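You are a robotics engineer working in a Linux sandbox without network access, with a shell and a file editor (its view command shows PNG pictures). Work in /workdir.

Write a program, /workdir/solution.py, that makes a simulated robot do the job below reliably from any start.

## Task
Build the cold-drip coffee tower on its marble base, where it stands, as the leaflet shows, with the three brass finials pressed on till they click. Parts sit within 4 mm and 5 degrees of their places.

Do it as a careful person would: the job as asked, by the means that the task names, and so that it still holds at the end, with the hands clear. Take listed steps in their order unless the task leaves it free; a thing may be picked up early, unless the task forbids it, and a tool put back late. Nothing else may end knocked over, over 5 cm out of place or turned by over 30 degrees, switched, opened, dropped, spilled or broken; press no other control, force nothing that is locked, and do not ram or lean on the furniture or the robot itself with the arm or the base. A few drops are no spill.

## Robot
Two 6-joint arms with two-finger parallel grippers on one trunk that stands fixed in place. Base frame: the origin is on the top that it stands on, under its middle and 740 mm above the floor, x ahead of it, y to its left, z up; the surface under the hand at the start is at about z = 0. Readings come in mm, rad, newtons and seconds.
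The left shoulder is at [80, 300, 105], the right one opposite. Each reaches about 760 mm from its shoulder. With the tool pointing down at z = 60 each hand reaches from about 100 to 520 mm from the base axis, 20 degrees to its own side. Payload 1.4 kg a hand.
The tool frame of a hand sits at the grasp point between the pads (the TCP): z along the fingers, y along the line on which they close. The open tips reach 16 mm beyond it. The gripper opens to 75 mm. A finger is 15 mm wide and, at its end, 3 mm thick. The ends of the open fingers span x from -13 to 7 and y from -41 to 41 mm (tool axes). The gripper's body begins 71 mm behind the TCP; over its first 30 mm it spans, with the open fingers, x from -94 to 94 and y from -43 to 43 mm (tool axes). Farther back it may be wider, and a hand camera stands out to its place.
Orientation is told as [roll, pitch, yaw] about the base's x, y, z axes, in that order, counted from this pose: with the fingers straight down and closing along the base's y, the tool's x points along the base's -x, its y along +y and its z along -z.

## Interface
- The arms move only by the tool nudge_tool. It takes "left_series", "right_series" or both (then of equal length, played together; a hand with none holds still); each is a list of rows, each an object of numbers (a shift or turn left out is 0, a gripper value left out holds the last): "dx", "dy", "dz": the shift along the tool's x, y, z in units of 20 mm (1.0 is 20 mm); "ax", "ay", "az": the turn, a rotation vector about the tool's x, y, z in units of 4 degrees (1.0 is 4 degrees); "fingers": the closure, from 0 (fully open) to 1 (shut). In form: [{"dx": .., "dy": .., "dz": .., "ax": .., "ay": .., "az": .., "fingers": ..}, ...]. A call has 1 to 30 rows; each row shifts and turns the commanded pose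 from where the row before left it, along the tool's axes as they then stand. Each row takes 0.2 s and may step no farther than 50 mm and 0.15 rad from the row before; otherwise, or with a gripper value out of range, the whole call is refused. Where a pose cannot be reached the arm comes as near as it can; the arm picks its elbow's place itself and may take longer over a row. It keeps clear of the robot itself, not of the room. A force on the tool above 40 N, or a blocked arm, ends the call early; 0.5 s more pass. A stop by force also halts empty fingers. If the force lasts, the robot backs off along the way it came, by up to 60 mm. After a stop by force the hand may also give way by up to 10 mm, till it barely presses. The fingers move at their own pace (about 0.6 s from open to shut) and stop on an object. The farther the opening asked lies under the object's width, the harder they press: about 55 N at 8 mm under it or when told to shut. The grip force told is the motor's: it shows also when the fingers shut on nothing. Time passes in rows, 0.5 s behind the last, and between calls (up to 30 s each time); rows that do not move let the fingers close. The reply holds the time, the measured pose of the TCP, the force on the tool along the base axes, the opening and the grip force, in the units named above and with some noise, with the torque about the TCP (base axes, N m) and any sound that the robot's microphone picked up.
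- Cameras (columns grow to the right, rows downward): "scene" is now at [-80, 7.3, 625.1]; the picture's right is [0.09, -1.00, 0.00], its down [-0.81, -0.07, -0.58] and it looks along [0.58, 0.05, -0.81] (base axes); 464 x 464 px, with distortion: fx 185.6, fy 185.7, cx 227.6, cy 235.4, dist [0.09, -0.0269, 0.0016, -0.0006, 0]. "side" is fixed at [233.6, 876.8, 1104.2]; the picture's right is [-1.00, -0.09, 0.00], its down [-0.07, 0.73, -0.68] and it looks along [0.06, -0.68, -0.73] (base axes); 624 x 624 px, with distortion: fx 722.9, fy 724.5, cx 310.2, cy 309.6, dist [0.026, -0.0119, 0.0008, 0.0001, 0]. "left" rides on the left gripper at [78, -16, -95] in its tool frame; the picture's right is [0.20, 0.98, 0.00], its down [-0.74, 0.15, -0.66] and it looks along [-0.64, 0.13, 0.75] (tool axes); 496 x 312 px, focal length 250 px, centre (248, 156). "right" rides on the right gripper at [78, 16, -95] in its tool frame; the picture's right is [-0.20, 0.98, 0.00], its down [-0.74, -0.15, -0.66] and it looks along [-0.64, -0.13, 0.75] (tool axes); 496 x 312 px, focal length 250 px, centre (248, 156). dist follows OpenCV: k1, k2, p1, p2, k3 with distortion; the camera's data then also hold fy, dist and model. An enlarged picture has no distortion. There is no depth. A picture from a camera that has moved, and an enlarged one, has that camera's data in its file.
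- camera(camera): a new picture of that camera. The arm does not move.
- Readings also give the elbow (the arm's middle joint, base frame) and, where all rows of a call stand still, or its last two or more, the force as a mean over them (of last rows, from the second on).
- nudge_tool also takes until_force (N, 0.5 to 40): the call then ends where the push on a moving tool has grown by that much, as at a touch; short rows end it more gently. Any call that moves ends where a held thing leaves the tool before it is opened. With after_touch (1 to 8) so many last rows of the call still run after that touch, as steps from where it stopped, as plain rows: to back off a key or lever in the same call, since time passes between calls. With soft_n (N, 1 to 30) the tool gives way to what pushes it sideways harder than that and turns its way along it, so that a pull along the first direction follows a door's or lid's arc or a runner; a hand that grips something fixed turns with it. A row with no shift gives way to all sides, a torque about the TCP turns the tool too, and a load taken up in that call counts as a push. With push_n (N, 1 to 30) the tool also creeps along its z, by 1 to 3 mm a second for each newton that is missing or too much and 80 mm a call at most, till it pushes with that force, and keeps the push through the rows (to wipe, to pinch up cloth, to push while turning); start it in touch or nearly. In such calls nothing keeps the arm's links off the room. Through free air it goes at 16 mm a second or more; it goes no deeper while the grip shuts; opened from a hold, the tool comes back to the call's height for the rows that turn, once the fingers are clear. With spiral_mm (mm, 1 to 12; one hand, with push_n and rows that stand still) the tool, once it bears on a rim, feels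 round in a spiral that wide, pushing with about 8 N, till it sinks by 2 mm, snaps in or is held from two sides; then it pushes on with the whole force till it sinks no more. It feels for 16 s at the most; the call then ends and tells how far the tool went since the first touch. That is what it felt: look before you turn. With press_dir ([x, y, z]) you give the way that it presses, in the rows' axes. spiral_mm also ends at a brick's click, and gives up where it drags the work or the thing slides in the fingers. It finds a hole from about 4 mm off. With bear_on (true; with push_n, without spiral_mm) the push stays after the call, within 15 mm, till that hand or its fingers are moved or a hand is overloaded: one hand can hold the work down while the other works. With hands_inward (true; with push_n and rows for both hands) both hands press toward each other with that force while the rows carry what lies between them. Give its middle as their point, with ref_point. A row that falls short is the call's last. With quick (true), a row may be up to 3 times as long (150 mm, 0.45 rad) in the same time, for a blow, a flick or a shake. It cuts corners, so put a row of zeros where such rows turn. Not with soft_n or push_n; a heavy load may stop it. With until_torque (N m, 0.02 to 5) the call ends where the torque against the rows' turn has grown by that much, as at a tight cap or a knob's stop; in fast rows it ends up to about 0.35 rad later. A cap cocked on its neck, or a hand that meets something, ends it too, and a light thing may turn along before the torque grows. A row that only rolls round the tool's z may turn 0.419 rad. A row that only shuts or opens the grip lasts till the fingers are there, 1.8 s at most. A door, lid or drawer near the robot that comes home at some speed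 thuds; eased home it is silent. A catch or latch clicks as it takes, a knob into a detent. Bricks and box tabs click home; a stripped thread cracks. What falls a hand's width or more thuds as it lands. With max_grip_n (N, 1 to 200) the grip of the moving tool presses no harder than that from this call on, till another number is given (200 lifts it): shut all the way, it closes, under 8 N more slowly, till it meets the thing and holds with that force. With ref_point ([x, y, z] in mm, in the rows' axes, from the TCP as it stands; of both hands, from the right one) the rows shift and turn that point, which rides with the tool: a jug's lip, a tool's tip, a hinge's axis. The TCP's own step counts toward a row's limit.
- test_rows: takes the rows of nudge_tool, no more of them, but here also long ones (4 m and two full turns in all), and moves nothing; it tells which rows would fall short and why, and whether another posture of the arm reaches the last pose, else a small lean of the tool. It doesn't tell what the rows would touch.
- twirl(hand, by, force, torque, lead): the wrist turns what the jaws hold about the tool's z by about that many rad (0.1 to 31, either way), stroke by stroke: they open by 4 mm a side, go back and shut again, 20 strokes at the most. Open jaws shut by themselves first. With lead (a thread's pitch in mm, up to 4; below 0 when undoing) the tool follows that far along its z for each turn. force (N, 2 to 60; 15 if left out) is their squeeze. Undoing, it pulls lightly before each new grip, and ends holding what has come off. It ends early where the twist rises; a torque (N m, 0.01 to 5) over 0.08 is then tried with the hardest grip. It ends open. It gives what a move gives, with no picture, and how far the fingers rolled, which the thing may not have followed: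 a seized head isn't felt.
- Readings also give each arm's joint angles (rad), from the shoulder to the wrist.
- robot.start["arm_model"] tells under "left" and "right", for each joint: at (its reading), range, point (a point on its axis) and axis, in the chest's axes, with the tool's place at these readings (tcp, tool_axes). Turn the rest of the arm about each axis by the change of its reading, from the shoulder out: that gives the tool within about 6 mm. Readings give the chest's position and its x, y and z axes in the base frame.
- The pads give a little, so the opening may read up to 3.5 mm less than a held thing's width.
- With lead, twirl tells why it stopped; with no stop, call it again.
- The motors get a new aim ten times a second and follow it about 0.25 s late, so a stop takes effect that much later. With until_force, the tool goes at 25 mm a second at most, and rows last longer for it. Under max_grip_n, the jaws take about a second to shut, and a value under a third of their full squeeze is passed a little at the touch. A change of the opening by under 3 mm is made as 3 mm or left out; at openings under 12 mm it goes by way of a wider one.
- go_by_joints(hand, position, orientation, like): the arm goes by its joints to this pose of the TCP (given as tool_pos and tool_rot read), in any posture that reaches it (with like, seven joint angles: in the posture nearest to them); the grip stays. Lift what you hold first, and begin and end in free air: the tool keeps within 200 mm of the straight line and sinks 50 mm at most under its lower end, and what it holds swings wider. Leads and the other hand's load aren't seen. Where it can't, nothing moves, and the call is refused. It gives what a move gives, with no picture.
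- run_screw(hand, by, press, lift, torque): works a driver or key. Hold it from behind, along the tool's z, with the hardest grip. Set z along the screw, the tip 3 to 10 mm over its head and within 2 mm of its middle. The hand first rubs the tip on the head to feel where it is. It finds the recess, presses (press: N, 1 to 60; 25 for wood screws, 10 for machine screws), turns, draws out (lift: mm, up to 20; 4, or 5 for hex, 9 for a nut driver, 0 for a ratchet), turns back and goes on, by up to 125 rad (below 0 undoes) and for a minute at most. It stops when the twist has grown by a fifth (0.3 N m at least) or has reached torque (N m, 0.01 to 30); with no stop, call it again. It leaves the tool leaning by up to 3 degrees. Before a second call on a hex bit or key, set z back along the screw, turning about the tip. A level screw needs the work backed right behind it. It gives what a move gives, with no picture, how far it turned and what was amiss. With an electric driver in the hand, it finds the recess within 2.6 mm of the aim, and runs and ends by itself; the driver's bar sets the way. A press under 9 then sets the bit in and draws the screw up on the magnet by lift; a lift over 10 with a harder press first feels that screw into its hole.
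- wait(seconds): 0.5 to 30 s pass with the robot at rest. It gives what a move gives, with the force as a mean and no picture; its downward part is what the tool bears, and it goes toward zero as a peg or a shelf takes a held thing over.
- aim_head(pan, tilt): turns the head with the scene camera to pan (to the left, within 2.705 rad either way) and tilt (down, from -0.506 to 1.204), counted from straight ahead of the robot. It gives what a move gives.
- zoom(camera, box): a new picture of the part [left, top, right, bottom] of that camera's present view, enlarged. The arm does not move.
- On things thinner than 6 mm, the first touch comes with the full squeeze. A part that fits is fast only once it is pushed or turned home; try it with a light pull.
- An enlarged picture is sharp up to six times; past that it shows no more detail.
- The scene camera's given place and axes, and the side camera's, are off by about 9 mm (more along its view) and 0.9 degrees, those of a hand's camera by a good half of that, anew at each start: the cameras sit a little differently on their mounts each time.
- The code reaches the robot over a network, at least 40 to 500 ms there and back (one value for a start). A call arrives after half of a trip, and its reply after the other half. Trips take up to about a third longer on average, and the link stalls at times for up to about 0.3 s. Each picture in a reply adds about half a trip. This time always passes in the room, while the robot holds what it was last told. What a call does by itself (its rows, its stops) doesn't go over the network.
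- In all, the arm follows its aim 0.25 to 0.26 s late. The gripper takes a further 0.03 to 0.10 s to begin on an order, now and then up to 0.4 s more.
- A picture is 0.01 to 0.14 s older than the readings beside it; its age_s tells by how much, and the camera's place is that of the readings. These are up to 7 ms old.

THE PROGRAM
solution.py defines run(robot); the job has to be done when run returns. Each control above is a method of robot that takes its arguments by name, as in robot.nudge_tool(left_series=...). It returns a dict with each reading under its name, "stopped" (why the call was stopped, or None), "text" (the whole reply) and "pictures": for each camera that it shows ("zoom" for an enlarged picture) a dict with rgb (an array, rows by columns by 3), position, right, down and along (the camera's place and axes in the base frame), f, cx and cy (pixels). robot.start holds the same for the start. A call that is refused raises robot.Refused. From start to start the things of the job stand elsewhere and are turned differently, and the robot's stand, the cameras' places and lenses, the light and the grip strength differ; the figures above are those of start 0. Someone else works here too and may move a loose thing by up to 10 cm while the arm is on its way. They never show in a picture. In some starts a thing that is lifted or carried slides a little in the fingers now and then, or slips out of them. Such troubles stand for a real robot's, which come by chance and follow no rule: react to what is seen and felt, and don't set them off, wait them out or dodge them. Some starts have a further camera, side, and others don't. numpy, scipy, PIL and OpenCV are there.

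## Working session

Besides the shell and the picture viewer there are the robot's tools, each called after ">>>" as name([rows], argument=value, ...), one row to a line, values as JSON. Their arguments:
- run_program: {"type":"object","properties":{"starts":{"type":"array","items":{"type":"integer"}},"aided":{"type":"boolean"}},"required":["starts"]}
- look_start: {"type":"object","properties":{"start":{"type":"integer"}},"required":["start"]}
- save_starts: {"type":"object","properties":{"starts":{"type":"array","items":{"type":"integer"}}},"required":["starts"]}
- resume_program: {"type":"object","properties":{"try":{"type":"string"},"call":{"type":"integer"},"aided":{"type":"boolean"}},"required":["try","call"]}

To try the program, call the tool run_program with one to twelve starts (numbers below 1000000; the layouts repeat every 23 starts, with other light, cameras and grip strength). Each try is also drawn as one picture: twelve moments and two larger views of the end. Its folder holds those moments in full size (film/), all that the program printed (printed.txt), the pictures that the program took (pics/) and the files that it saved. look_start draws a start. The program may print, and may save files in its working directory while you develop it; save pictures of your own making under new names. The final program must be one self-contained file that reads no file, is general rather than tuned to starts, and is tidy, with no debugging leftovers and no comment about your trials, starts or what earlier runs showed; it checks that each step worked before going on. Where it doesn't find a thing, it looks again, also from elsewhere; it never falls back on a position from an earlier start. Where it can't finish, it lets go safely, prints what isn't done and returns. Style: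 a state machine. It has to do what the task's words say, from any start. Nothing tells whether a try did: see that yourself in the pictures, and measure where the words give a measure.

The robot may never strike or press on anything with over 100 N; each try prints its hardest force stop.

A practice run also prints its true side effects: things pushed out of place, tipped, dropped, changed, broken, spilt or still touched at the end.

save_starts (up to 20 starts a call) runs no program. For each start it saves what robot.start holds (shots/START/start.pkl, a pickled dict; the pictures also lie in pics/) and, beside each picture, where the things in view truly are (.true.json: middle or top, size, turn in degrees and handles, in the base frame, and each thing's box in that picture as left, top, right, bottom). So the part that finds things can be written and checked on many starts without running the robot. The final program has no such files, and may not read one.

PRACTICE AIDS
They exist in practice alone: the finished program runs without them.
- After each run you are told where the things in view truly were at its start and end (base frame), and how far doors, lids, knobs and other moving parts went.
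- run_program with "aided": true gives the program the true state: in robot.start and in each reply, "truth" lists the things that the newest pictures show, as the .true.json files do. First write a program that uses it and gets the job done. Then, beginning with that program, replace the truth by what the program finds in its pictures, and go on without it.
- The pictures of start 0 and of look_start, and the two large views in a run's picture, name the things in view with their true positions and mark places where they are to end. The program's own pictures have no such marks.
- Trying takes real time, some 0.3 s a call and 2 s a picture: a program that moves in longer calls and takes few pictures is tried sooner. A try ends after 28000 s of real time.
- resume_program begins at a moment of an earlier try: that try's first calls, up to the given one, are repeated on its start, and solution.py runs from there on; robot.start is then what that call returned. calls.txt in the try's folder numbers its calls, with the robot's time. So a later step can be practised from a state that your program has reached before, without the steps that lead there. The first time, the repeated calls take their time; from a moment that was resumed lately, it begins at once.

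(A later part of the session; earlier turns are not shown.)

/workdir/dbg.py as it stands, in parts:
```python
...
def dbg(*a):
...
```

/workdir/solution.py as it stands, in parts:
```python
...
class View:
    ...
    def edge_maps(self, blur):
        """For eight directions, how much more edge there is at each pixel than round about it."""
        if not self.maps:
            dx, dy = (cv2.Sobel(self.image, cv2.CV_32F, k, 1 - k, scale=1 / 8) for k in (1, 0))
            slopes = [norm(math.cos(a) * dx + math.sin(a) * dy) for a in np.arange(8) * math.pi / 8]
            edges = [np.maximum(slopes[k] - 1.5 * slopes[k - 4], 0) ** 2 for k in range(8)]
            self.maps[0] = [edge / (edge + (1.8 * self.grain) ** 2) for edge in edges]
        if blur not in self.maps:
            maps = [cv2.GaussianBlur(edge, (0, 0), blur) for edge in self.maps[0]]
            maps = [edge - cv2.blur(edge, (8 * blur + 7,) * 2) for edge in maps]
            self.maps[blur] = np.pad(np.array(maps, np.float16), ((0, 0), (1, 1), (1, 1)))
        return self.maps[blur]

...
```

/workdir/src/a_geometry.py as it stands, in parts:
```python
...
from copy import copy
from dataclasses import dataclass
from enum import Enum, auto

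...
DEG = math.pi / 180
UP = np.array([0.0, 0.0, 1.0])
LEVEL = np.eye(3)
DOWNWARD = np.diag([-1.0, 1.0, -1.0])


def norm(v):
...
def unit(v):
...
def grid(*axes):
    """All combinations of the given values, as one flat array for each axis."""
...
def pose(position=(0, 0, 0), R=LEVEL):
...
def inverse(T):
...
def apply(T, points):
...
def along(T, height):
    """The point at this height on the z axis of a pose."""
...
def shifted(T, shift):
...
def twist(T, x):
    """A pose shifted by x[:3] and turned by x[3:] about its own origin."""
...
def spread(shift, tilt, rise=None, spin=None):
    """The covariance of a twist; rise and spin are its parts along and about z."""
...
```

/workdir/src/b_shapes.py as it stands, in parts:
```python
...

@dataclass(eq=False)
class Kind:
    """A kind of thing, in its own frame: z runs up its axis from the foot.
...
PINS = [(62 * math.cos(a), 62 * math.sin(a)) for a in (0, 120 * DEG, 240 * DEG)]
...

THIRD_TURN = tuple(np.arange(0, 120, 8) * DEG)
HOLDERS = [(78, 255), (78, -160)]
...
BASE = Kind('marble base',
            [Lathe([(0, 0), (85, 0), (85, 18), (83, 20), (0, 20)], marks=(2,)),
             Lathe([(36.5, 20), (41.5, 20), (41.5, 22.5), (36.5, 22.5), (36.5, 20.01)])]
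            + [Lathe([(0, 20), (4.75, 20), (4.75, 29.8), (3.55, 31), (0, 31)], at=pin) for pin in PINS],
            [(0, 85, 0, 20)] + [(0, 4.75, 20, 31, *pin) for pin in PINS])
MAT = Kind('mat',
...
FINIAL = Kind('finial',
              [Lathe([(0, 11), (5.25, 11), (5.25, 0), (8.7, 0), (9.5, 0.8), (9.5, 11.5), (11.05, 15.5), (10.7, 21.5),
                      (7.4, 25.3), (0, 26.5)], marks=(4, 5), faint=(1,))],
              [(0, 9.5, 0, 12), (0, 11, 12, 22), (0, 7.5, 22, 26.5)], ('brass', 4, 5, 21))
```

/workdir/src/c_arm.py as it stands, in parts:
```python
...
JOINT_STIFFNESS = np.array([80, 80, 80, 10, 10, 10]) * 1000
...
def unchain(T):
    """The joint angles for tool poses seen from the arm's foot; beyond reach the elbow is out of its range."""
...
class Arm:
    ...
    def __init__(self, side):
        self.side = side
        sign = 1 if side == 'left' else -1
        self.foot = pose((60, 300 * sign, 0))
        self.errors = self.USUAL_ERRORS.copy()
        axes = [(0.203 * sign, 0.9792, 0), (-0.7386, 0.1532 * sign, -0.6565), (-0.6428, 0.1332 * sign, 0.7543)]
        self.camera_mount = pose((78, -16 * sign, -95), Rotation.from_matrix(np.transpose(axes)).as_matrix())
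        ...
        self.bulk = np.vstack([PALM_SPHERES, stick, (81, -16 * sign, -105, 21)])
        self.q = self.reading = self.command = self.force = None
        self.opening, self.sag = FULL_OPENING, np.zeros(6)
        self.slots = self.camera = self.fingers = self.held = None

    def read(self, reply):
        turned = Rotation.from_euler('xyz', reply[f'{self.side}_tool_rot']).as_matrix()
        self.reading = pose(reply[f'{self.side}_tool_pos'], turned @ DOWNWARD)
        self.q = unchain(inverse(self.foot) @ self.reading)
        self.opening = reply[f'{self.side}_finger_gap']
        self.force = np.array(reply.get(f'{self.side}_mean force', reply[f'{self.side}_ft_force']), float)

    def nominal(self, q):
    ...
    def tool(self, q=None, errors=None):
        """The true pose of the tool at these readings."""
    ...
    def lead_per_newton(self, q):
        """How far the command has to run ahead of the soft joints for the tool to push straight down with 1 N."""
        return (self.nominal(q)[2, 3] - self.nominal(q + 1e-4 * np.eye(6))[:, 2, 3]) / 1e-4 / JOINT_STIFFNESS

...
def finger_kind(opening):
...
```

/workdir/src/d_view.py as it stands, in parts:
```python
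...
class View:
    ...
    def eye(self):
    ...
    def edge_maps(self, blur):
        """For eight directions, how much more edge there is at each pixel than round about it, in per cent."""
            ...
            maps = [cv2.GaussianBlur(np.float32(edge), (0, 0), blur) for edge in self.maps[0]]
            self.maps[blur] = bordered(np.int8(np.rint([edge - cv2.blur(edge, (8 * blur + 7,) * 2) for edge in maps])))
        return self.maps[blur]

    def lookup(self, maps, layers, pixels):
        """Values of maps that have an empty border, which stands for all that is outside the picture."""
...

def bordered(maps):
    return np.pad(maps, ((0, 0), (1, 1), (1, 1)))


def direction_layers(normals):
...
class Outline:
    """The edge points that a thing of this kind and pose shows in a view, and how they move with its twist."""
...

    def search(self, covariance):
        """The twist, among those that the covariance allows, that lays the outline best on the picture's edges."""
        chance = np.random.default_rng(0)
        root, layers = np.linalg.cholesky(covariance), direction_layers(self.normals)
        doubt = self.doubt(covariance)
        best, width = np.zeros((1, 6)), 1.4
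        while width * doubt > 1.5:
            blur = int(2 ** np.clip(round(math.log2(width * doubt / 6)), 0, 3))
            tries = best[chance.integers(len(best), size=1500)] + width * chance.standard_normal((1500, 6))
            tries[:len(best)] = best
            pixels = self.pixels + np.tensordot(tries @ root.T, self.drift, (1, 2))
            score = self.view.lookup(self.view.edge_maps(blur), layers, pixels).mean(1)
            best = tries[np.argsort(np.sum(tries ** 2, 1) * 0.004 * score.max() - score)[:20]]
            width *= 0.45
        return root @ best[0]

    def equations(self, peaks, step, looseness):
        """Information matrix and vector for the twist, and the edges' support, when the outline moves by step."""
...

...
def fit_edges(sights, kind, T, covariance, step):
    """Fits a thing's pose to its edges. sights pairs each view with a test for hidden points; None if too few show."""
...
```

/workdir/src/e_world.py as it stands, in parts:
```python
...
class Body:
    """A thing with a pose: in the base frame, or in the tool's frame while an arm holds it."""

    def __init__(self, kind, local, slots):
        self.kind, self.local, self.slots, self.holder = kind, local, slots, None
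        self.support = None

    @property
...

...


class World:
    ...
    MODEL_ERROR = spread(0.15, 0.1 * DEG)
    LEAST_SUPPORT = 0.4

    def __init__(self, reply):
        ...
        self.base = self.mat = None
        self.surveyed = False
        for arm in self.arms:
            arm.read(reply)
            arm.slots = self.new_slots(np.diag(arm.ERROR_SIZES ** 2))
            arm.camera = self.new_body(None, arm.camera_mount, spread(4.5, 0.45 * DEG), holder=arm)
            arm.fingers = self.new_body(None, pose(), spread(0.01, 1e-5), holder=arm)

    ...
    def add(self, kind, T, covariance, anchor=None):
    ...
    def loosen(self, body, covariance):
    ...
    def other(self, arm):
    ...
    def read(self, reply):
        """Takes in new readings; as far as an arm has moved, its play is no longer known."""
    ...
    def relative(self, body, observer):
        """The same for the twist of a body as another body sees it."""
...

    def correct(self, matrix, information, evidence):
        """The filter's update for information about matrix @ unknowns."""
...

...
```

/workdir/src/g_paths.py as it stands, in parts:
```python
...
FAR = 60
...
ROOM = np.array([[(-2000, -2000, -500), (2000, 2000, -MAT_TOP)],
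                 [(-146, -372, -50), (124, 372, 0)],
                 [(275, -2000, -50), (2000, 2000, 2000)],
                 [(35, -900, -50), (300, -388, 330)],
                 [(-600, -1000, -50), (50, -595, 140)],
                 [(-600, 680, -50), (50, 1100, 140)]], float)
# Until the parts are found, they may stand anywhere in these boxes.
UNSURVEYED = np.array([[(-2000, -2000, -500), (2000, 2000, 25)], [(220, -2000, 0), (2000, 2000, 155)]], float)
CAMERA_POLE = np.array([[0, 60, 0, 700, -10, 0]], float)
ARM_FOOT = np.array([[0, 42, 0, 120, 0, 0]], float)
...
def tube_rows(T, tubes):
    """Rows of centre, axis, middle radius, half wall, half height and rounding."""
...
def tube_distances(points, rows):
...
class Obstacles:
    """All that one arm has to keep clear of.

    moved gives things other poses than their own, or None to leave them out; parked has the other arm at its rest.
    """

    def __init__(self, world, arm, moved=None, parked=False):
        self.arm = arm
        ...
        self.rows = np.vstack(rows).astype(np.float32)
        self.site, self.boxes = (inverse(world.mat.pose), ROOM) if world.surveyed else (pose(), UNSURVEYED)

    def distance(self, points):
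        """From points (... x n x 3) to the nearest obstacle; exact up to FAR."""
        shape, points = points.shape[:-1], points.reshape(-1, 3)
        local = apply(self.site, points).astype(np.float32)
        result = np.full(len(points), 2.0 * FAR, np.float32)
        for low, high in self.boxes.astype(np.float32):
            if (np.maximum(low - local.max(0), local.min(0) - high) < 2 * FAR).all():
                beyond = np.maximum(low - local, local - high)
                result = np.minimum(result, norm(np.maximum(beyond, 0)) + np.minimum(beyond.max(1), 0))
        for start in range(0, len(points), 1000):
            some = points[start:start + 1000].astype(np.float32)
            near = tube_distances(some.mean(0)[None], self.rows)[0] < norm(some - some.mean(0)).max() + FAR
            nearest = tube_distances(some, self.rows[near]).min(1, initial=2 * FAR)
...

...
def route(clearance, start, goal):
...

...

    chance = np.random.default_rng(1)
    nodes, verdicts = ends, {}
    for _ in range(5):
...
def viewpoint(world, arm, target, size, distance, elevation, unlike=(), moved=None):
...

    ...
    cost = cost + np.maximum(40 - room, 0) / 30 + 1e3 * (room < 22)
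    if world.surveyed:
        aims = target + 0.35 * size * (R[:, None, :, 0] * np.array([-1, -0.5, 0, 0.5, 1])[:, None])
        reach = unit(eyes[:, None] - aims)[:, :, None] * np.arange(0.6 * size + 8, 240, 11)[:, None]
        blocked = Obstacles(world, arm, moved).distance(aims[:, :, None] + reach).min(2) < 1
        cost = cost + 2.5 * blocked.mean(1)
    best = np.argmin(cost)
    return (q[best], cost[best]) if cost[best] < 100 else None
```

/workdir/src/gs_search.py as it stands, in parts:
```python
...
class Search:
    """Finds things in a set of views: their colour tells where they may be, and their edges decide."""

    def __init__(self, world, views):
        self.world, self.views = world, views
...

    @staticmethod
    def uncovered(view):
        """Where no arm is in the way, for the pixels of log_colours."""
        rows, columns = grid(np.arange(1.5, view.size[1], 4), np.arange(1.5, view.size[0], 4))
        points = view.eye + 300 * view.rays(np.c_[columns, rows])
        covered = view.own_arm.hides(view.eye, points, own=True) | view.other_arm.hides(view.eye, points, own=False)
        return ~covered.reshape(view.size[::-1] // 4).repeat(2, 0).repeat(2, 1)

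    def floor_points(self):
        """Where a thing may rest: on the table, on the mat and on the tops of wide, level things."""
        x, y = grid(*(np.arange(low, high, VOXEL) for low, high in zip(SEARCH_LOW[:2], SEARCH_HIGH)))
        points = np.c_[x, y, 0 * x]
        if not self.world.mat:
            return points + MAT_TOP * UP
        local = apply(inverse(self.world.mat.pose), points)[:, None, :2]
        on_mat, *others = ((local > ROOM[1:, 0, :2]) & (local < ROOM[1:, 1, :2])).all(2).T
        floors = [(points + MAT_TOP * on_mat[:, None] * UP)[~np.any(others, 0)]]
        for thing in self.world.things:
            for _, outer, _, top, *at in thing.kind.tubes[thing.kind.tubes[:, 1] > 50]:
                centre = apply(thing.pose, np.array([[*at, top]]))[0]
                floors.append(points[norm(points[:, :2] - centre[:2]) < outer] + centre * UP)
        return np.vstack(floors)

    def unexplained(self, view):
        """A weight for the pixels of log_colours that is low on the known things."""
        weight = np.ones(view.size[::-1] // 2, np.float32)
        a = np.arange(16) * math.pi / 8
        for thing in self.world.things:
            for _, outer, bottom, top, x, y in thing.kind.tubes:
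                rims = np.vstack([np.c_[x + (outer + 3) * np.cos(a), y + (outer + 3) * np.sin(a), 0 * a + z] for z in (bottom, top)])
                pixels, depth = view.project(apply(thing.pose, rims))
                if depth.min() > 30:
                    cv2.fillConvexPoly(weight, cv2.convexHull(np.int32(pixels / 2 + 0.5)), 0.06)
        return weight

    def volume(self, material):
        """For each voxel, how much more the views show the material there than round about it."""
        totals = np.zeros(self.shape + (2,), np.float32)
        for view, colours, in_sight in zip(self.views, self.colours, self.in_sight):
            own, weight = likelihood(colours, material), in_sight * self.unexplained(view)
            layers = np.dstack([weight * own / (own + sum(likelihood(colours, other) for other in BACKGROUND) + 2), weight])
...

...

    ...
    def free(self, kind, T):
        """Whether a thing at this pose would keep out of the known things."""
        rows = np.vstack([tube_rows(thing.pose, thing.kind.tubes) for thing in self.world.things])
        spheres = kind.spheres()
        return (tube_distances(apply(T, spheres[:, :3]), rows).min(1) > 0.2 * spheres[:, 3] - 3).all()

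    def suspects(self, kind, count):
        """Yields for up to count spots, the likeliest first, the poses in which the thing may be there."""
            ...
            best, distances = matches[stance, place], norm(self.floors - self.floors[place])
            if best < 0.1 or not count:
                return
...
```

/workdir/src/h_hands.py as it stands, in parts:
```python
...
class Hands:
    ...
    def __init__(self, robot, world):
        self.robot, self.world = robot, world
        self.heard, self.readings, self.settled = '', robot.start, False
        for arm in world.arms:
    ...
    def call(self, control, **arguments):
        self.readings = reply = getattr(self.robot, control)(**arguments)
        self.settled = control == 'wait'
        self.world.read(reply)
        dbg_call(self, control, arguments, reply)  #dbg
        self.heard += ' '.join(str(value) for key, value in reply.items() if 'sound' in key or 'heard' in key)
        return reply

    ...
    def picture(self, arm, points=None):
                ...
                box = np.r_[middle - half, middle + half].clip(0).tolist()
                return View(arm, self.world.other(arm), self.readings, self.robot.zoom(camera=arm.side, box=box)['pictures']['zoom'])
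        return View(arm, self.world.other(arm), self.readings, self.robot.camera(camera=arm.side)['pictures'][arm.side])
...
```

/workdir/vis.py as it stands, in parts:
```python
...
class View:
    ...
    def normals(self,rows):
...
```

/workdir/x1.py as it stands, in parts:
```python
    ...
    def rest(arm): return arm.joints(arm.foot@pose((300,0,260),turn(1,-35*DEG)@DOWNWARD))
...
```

```bash
cd /workdir && python - <<'E'
def sub(p,a,b,n=1):
    s=open(p).read(); assert s.count(a)>=1,(p,a); open(p,'w').write(s.replace(a,b) if n==0 else s.replace(a,b,n))
def cut(p,a,b,new):
    s=open(p).read(); i=s.index(a); j=s.index(b,i) if b else len(s); open(p,'w').write(s[:i]+new+s[j:])
# shapes
sub('src/b_shapes.py','''@dataclass(eq=False)
class Kind:''','''class Placed:
    """A shape at a pose."""

    def __init__(self, shape, T):
        self.shape, self.pose, self.inverse = shape, T, inverse(T)

    def edges(self, eye, pitch):
        rows = self.shape.edges(apply(self.inverse, eye[None])[0], pitch)
        return np.c_[apply(self.pose, rows[:, :3]), rows[:, 3:] @ self.inverse[:3, :3]]

    def hides(self, eye, points):
        return self.shape.hides(apply(self.inverse, eye[None])[0], apply(self.inverse, points))


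@dataclass(eq=False)
class Kind:''')
sub('src/b_shapes.py',"THIRD_TURN = tuple(np.arange(0, 120, 8) * DEG)","THIRD_TURN = tuple(np.arange(-56, 60, 8) * DEG)")
sub('src/b_shapes.py',"[(0, 85, 0, 20)] + [(0, 4.75, 20, 31, *pin) for pin in PINS])","""[(0, 85, 0, 20)] + [(0, 4.75, 20, 31, *pin) for pin in PINS], spins=THIRD_TURN)
BARE_BASE = Kind('marble base', BASE.shape[:2], BASE.tubes[:1], ('white', 55, 19, 21))""")
# arm
sub('src/c_arm.py',"self.slots = self.camera = self.fingers = self.held = None","self.slots = self.camera = self.fingers = self.held = self.colour_cast = None")
sub('src/c_arm.py',"""        return (self.nominal(q)[2, 3] - self.nominal(q + 1e-4 * np.eye(6))[:, 2, 3]) / 1e-4 / JOINT_STIFFNESS""",
"""        heights = self.nominal(q[..., None, :] + 1e-4 * np.eye(7, 6))[..., 2, 3]
        return (heights[..., 6:] - heights[..., :6]) / 1e-4 / JOINT_STIFFNESS""")
sub('src/c_arm.py',"np.array(reply.get(f'{self.side}_mean force', reply[f'{self.side}_ft_force']), float)","np.array(reply.get(f'{self.side}_mean force', reply[f'{self.side}_ft_force']), float)  #dbg")
sub('src/c_arm.py',"self.q = self.reading = self.command = self.force = None","self.q = self.command = None")
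sub('src/c_arm.py',"""        self.reading = pose(reply[f'{self.side}_tool_pos'], turned @ DOWNWARD)
        self.q = unchain(inverse(self.foot) @ self.reading)
""","""        self.q = unchain(inverse(self.foot) @ pose(reply[f'{self.side}_tool_pos'], turned @ DOWNWARD))
""")
# view
cut('src/d_view.py',"    def search(self, covariance):","    def equations",'''    def search(self, covariance):
        """The twist, among those that the covariance allows, that lays the outline best on the picture's edges."""
        root, doubt = np.linalg.cholesky(covariance), self.doubt(covariance)
        some = slice(0, None, 1 + len(self) // 300)
        layers, count = direction_layers(self.normals[some]), int(np.clip(200 * doubt, 1500, 5000))
        best, width = np.zeros((1, 6)), 1.4
        while width * doubt > 1.5:
            blur = power_of_two(width * doubt / 6)
            tries = best[CHANCE.integers(len(best), size=count)] + width * CHANCE.standard_normal((count, 6))
            tries[:len(best)] = best
            pixels = self.pixels[some] + np.tensordot(tries @ root.T, self.drift[some], (1, 2))
            score = self.view.lookup(self.view.edge_maps(blur), layers, pixels).mean(1)
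            best = tries[np.argsort(np.sum(tries ** 2, 1) * 0.004 * score.max() - score)[:count // 75]]
            width *= 0.45
        return root @ best[0]

''')
sub('src/d_view.py','''def bordered(maps):
    return np.pad(maps, ((0, 0), (1, 1), (1, 1)))
''','''def power_of_two(blur):
    return int(2 ** np.clip(round(math.log2(blur)), 0, 3))
''')
sub('src/d_view.py',"""            self.maps[blur] = bordered(np.int8(np.rint([edge - cv2.blur(edge, (8 * blur + 7,) * 2) for edge in maps])))
""","""            maps = [edge - cv2.blur(edge, (8 * blur + 7,) * 2) for edge in maps]
            self.maps[blur] = np.pad(np.int8(np.rint(maps)), ((0, 0), (1, 1), (1, 1)))
""")
sub('src/a_geometry.py',"LEVEL = np.eye(3)\n","LEVEL = np.eye(3)\nCHANCE = np.random.default_rng(0)\n")
sub('src/a_geometry.py',"import dataclass\n","import dataclass, field, replace\n")
# world
p='src/e_world.py'
sub(p,'''    """A thing with a pose: in the base frame, or in the tool's frame while an arm holds it."""
''','''    """A thing with a pose: in the base frame, or in the tool's frame while an arm holds it.

    sure tells that it has been seen closely enough to know which way it lies.
    """
''')
sub(p,"        self.support = None\n","        self.sure = True\n")
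sub(p,"    LEAST_SUPPORT = 0.4\n","    SCENE_ERROR = spread(1, 0.3 * DEG)\n    LEAST_SUPPORT = 0.6\n")
sub(p,"        self.surveyed = False\n","        self.readings, self.uncharted = reply, []\n")
sub(p,"spread(4.5, 0.45 * DEG)","spread(7, 0.45 * DEG)")
sub(p,"""        for arm in self.arms:
            before = arm.q
""","""        self.readings = reply
        for arm in self.arms:
            before = arm.q
""")
cut(p,"    def correct(",None,'''    def doubt(self, body, observer):
        """How far the foot of a body may be off sideways, as another body sees it."""
        matrix = self.relative(body, observer)[:2]
        return math.sqrt(np.linalg.eigvalsh(matrix @ self.covariance @ matrix.T).max())

    def correct(self, matrix, fit, error):
        """The filter's update for a fit of matrix @ unknowns, which has this error beyond its noise."""
        damping = np.linalg.inv(np.eye(6) + fit.information @ error)
        information, shared = damping @ fit.information, self.covariance @ matrix.T
        gain = shared @ np.linalg.inv(np.eye(6) + information @ matrix @ shared)
        change = gain @ damping @ fit.evidence
        self.covariance -= gain @ information @ shared.T
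        self.covariance = (self.covariance + self.covariance.T) / 2
        for arm in self.arms:
            arm.errors += change[arm.slots]
        for body in self.bodies:
            body.local = twist(body.local, change[body.slots])

    def hidden_test(self, view, spared=()):
        """A function that tells which points the arms and the things, but for the spared ones, hide in this view."""
        hiders = [Placed(thing.kind, thing.pose) for thing in self.things if thing not in spared]

        def hidden(points):
            result = view.other_arm.hides(view.eye, points, own=False)
            if view.arm.fingers not in spared:
                result |= view.own_arm.hides(view.eye, points, own=True)
            for hider in hiders:
                result |= hider.hides(view.eye, points)
            return result
        return hidden

    def fit(self, view, kind, T, spared, covariance, least=12):
        """Searches a view for a shape near a pose and fits it there; None where less than least edge points show."""
        hidden = self.hidden_test(view, spared)
        outline = Outline(view, kind, T, hidden)
        if len(outline) < least:
            return None
        return fit_edges([(view, hidden)], kind, T, covariance, outline.search(covariance))

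    def measure(self, view, body, leeway=None):
        """Corrects the filter by a body's edges. Returns their support, or None where too little of it shows.

        If the body isn't where it should be, it is sought as far off as the covariance leeway allows.
        """
        view.pose = view.arm.camera.pose
        matrix = self.relative(body, view.arm.camera)
        covariance = matrix @ self.covariance @ matrix.T + self.MODEL_ERROR
        fit = self.fit(view, body.kind, body.pose, [body], covariance)
        if fit and leeway is not None:
            tie = matrix[:, body.slots]
            wide = self.fit(view, body.kind, body.pose, [body], covariance + tie @ leeway @ tie.T)
            if wide and wide.support > max(fit.support + 0.04, self.LEAST_SUPPORT):
                self.loosen(body, leeway)
                fit = wide
        if fit and fit.support >= self.LEAST_SUPPORT:
            self.correct(matrix, fit, self.MODEL_ERROR)
            view.pose = view.arm.camera.pose
        return fit and fit.support

    def measure_fingers(self, view):
        """Tells the camera's place on the hand from the outline of the fingers, and whether that has worked."""
        view.arm.fingers.kind = finger_kind(view.arm.opening)
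        matrix = self.relative(view.arm.fingers, view.arm.camera)
        covariance = matrix @ self.covariance @ matrix.T + self.MODEL_ERROR
        for _ in range(12):
            fit = self.fit(view, view.arm.fingers.kind, view.arm.tool(), [view.arm.fingers], covariance)
            if fit and fit.support > 0.75:
                self.correct(matrix, fit, self.MODEL_ERROR)
                return True
        return False

    def lock(self, view):
        """Corrects the arm by the whole scene; where that is farther off than expected, its errors are doubted anew."""
        arm, origin = view.arm, self.base.pose
        view.pose = arm.camera.pose
        still = [thing for thing in self.things if not thing.holder]
        scene = Kind('scene', [Placed(thing.kind, inverse(origin) @ thing.pose) for thing in still])
        matrix, anew = self.relative(self.base, arm.camera), np.diag(np.square(0.4 * arm.ERROR_SIZES))
        covariance = matrix @ self.covariance @ matrix.T + self.SCENE_ERROR
        fit = self.fit(view, scene, origin, still, covariance, 60)
        if fit and fit.support < self.LEAST_SUPPORT:
            tie = matrix[:, arm.slots]
            wide = self.fit(view, scene, origin, still, covariance + tie @ anew @ tie.T, 150)
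            if wide and wide.support > max(fit.support + 0.12, 0.55):
                self.covariance[np.ix_(arm.slots, arm.slots)] += anew
                fit = wide
                dbg('   RELOCK', wide.support, wide.step)  #dbg
        if fit and fit.support > 0.52:
            self.correct(matrix, fit, self.SCENE_ERROR)
        view.pose = arm.camera.pose
        view.locked = fit and round(fit.support, 2)  #dbg

    def observe(self, view, things, leeway=None):
        """Measures things in one view, those that fill most of it first. Returns the support for each that shows.

        leeway tells for some of them how far they may have been displaced.
        """
        self.lock(view)
        sizes = {thing: len(Outline(view, thing.kind, thing.pose, self.hidden_test(view, [thing]), 10)) for thing in things}
        order = sorted((thing for thing in things if sizes[thing] > 5), key=sizes.get, reverse=True)
        supports = {thing: self.measure(view, thing, (leeway or {}).get(thing)) for thing in order}
        return {thing: support for thing, support in supports.items() if support is not None}

    def revisit(self, views):
        """Yields earlier views with the arms as they then stood."""
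        now = self.readings
        for view in views:
            self.read(view.readings)
            yield view
            view.maps.clear()
        self.read(now)
''')
# paths
p='src/g_paths.py'
cut(p,"# Until the parts are found","CAMERA_POLE",'''# Boxes in the base frame: where parts may stand until they are found, and the room until the mat is.
PARTS_ANYWHERE = np.array([(200, -2000, -500), (2000, 2000, 155)], float)
ROOM_ANYWHERE = np.array([[(610, -2000, 0), (2000, 2000, 2000)], [(420, -2000, 0), (2000, -300, 330)]], float)
''')
sub(p,'''    moved gives things other poses than their own, or None to leave them out; parked has the other arm at its rest.
    """

    def __init__(self, world, arm, moved=None, parked=False):''','''    moved gives things other poses than their own, or None to leave them out; parked has the other arm at its rest;
    wary counts in the places where things that have not been found may be.
    """

    def __init__(self, world, arm, moved=None, parked=False, wary=True):''')
sub(p,"""        self.site, self.boxes = (inverse(world.mat.pose), ROOM) if world.surveyed else (pose(), UNSURVEYED)
""","""        self.rooms = [(inverse(world.mat.pose), ROOM) if world.mat else (pose(), ROOM_ANYWHERE)]
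        self.rooms += [(pose(), box[None]) for box in world.uncharted if wary]
""")
cut(p,"        local = apply(self.site, points)","        for start in range(0, len(points), 1000)",'''        result = np.full(len(points), 2.0 * FAR, np.float32)
        for site, boxes in self.rooms:
            local = apply(site, points).astype(np.float32)
            for low, high in boxes.astype(np.float32):
                if (np.maximum(low - local.max(0), local.min(0) - high) < 2 * FAR).all():
                    beyond = np.maximum(low - local, local - high)
                    result = np.minimum(result, norm(np.maximum(beyond, 0)) + np.minimum(beyond.max(1), 0))
''')
sub(p,"    chance = np.random.default_rng(1)\n","")
sub(p,"chance.","CHANCE.",0)
cut(p,"    if world.surveyed:","    best = np.argmin(cost)",'''    aims = target + 0.35 * size * (R[:, None, :, 0] * np.array([-1, -0.5, 0, 0.5, 1])[:, None])
    reach = unit(eyes[:, None] - aims)[:, :, None] * np.arange(0.6 * size + 8, 240, 11)[:, None]
    blocked = Obstacles(world, arm, moved, wary=False).distance(aims[:, :, None] + reach).min(2) < 1
    cost = cost + 2.5 * blocked.mean(1)
''')
# search
p='src/gs_search.py'
sub(p,'''edges decide."""
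''','''edges decide."""
    LEAST, SURE = 11.5, 19
''')
sub(p,'''        rows = np.vstack([tube_rows(thing.pose, thing.kind.tubes) for thing in self.world.things])
        spheres = kind.spheres()
        return (tube_distances(apply(T, spheres[:, :3]), rows).min(1) > 0.2 * spheres[:, 3] - 3).all()
''','''        spheres = kind.spheres()
        return all((tube_distances(apply(T, spheres[:, :3]), tube_rows(thing.pose, thing.kind.tubes)).min(1)
                    > 0.2 * spheres[:, 3] - 3).all() for thing in self.world.things)
''')
sub(p,"if best < 0.1 or not count:","if best < 0.08 or not count:")
cut(p,"    @staticmethod\n    def edge_match",None,'''    @staticmethod
    def edge_match(sights, kind, T, shifts, blur):
        """How well the thing's edges lie on those of the views, blurred by so many mm, for each of the shifts."""
        total, count = np.zeros(len(shifts)), 30
        for view, hidden in sights:
            outline = Outline(view, kind, T, hidden, 6)
            maps = view.edge_maps(power_of_two(blur * view.focal / norm(view.eye - T[:3, 3])))
            pixels = outline.pixels + np.tensordot(shifts, outline.drift[..., :3], (1, 2))
            total += view.lookup(maps, direction_layers(outline.normals), pixels).sum(1)
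            count += len(outline)
        return total / count

    def trial(self, kind, poses):
        """Fits the thing at one spot. Returns the score of the best fit and its pose."""
        sights, results = self.sights(kind, poses[0], 4), [(0, None)]
        if len(sights) >= min(2, len(self.views)):
            coarse = np.transpose(grid(np.linspace(-9, 9, 9), np.linspace(-9, 9, 9), [-3, 0, 3, 6]))
            fine = np.transpose(grid(*[np.linspace(-1.5, 1.5, 3)] * 3))
            matches = np.array([self.edge_match(sights, kind, T, coarse, 2.2) for T in poses])
            for i in np.argsort(-matches.max(1))[:5]:
                T = shifted(poses[i], coarse[np.argmax(matches[i])])
                covariance = spread(3, 7 * DEG)
                first = Outline(sights[0][0], kind, T, sights[0][1])
                start = first.search(covariance / 4) if len(sights) == 1 and len(first) else np.zeros(6)
                fit = fit_edges(sights, kind, T, covariance, start)
                if fit and self.free(kind, T := twist(T, fit.step)):
                    results.append((np.mean([self.edge_match([sight], kind, T, fine, 0.3).max() for sight in sights]), T))
        self.results = sorted((round(r[0]) for r in results), reverse=True)  #dbg
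        return max(results, key=lambda result: result[0])

    def find(self, kind, count):
        """Adds up to count things of this kind to the world and returns them."""
        found, doubtful = [], []

        def accept(score, T):
            if len(found) < count and score > self.LEAST and self.free(kind, T):
                found.append(self.world.add(kind, T, spread(3, 4 * DEG), anchor=self.world.base))
                found[-1].sure = score > self.SURE and kind is not FINIAL

        for poses in self.suspects(kind, count + 3):
            score, T = self.trial(kind, poses)
            dbg('   trial', kind.name, self.results, 'colour %.2f' % self.best, T is not None and (along(T, kind.height / 2).round(), T[:3, 2]))  #dbg
            if score > self.SURE:
                accept(score, T)
            else:
                doubtful.append((score, T))
            if len(found) == count:
                break
        for score, T in sorted(doubtful, key=lambda result: -result[0]):
            accept(score, T)
        return found
''')
# hands
p='src/h_hands.py'
sub(p,"self.heard, self.readings, self.settled = '', robot.start, False","self.heard, self.settled = '', False")
sub(p,"self.readings = reply = getattr","reply = getattr")
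sub(p,"""        self.heard += ' '.join(str(value) for key, value in reply.items() if 'sound' in key or 'heard' in key)
""","""        self.heard += str(reply.get('heard', ''))
""")
sub(p,"self.world.other(arm), self.readings,","self.world.other(arm), self.world.readings,",0)
E
grep -n "def go" -A 22 src/h_hands.py | head -5
```

```text
62:    def go(self, arm, goal, without=()):
63-        """Takes the arm, with what it holds, to these joint angles by a free way; faster where there is more room."""
64-        obstacles = Obstacles(self.world, arm, dict.fromkeys(without))
65-        load = load_spheres(arm.held.kind, arm.held.local) if arm.held else None
66-
```

```bash
cd /workdir && ls -la . src && wc -l src/*.py && cat build.sh lib.py
```

```text
.:
total 189516
drwxr-xr-x  9 agent agent     4096 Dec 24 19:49 .
drwxr-xr-x 22 root  root      4096 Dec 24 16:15 ..
-rw-r--r--  1 agent agent    83664 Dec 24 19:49 _all.py
-rw-r--r--  1 agent agent      724 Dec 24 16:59 arm0.py
-rw-r--r--  1 agent agent     2236 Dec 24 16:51 ba.py
-rw-r--r--  1 agent agent 61415209 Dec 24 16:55 ba0.pkl
-rw-r--r--  1 agent agent 45596656 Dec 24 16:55 ba1.pkl
-rw-r--r--  1 agent agent 61479543 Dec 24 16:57 ba2.pkl
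-rwxr-xr-x  1 agent agent      296 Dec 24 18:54 build.sh
-rw-r--r--  1 agent agent    79810 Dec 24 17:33 cal.pkl
-rw-r--r--  1 agent agent 25123399 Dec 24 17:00 close2.pkl
-rw-r--r--  1 agent agent     6086 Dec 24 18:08 dbg.py
-rw-r--r--  1 agent agent     3438 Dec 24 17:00 dev.py
-rw-r--r--  1 agent agent     1248 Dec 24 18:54 exp1.py
-rw-r--r--  1 agent agent     1884 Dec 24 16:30 kin.py
-rw-r--r--  1 agent agent      830 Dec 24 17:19 lib.py
-rw-r--r--  1 agent agent      793 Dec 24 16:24 mont.py
drwxr-xr-x  3 agent agent     4096 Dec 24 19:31 old
drwxr-xr-x  2 agent agent     4096 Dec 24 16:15 pics
-rw-r--r--  1 agent agent      764 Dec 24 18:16 plot.py
drwxr-xr-x 35 agent agent     4096 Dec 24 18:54 runs
drwxr-xr-x 27 agent agent     4096 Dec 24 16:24 shots
-rw-r--r--  1 agent agent    78903 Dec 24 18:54 solution.py
drwxr-xr-x  2 agent agent     4096 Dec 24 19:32 src
drwxr-xr-x  3 agent agent     4096 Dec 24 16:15 start0
-rw-r--r--  1 agent agent      774 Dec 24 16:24 survey.py
-rw-r--r--  1 agent agent     1165 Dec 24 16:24 survey2.py
-rw-r--r--  1 agent agent     1645 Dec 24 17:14 t1.py
-rw-r--r--  1 agent agent     1204 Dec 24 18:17 t10.py
-rw-r--r--  1 agent agent     1235 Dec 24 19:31 t11.py
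-rw-r--r--  1 agent agent      927 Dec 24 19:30 t12.py
-rw-r--r--  1 agent agent     1238 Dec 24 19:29 t13.py
-rw-r--r--  1 agent agent     1848 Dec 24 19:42 t14.py
-rw-r--r--  1 agent agent      689 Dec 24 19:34 t15.py
-rw-r--r--  1 agent agent      817 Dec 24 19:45 t16.py
-rw-r--r--  1 agent agent     1091 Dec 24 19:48 t17.py
-rw-r--r--  1 agent agent     1701 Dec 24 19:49 t18.py
-rw-r--r--  1 agent agent     1437 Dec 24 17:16 t2.py
-rw-r--r--  1 agent agent      367 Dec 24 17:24 t3.py
-rw-r--r--  1 agent agent     2237 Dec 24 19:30 t4.py
-rw-r--r--  1 agent agent     2453 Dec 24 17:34 t5.py
-rw-r--r--  1 agent agent      268 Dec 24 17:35 t6.py
-rw-r--r--  1 agent agent     1496 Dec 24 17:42 t7.py
-rw-r--r--  1 agent agent      907 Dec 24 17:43 t8.py
-rw-r--r--  1 agent agent      518 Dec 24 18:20 t9.py
drwxr-xr-x  2 agent agent     4096 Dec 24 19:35 v
-rw-r--r--  1 agent agent     8245 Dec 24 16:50 vis.py
-rw-r--r--  1 agent agent     1193 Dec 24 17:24 x1.py
-rw-r--r--  1 agent agent     1356 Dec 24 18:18 x2.py
-rw-r--r--  1 agent agent     2807 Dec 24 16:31 xarm.py

src:
total 112
drwxr-xr-x 2 agent agent  4096 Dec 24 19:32 .
drwxr-xr-x 9 agent agent  4096 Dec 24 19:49 ..
-rw-r--r-- 1 agent agent  3870 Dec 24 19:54 a_geometry.py
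-rw-r--r-- 1 agent agent 12068 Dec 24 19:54 b_shapes.py
-rw-r--r-- 1 agent agent  9934 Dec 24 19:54 c_arm.py
-rw-r--r-- 1 agent agent  8396 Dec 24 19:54 d_view.py
-rw-r--r-- 1 agent agent 10282 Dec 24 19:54 e_world.py
-rw-r--r-- 1 agent agent  9224 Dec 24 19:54 g_paths.py
-rw-r--r-- 1 agent agent 11417 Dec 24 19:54 gs_search.py
-rw-r--r-- 1 agent agent  6480 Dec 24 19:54 h_hands.py
-rw-r--r-- 1 agent agent  6836 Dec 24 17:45 i_grasps.py
-rw-r--r-- 1 agent agent 10615 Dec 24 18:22 k_job.py
  120 src/a_geometry.py
  243 src/b_shapes.py
  176 src/c_arm.py
  162 src/d_view.py
  213 src/e_world.py
  171 src/g_paths.py
  200 src/gs_search.py
  123 src/h_hands.py
  144 src/i_grasps.py
  226 src/k_job.py
 1778 total
#!/bin/bash
# build.sh dev [state.pkl] [exp.py] | final
cd /workdir
if [ "$1" = dev ]; then (cat src/*.py dbg.py $3; echo "RESUME = '$2'") > solution.py
else cat src/*.py | grep -v '#dbg$' > solution.py; fi
python -c "import ast;ast.parse(open('/workdir/solution.py').read())"; wc -l solution.py
import glob,pickle,time,json,sys,os
exec(compile(''.join(open(f).read() for f in sorted(glob.glob('/workdir/src/*.py'))),'/workdir/_all.py','exec'))
open('/workdir/_all.py','w').write(''.join(open(f).read() for f in sorted(glob.glob('/workdir/src/*.py'))))
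from mont import montage
np.set_printoptions(suppress=True,linewidth=170,precision=2)
def draw(world,view,things=None,scale=2,flip=True):
    rgb=view.picture['rgb']
    im=cv2.resize((255*(rgb[:,:,::-1]/255)**0.7).astype(np.uint8),None,fx=scale,fy=scale,interpolation=cv2.INTER_CUBIC)
    for t in (world.things if things is None else things):
        o=Outline(view,t.kind,t.pose,world.hidden_test(view,t))
        for p in (o.pixels+0.5)*scale-0.5: cv2.circle(im,(int(p[0]*16),int(p[1]*16)),12,(0,255,0),-1,cv2.LINE_AA,4)
    return im[::-1,::-1].copy() if flip else im
```

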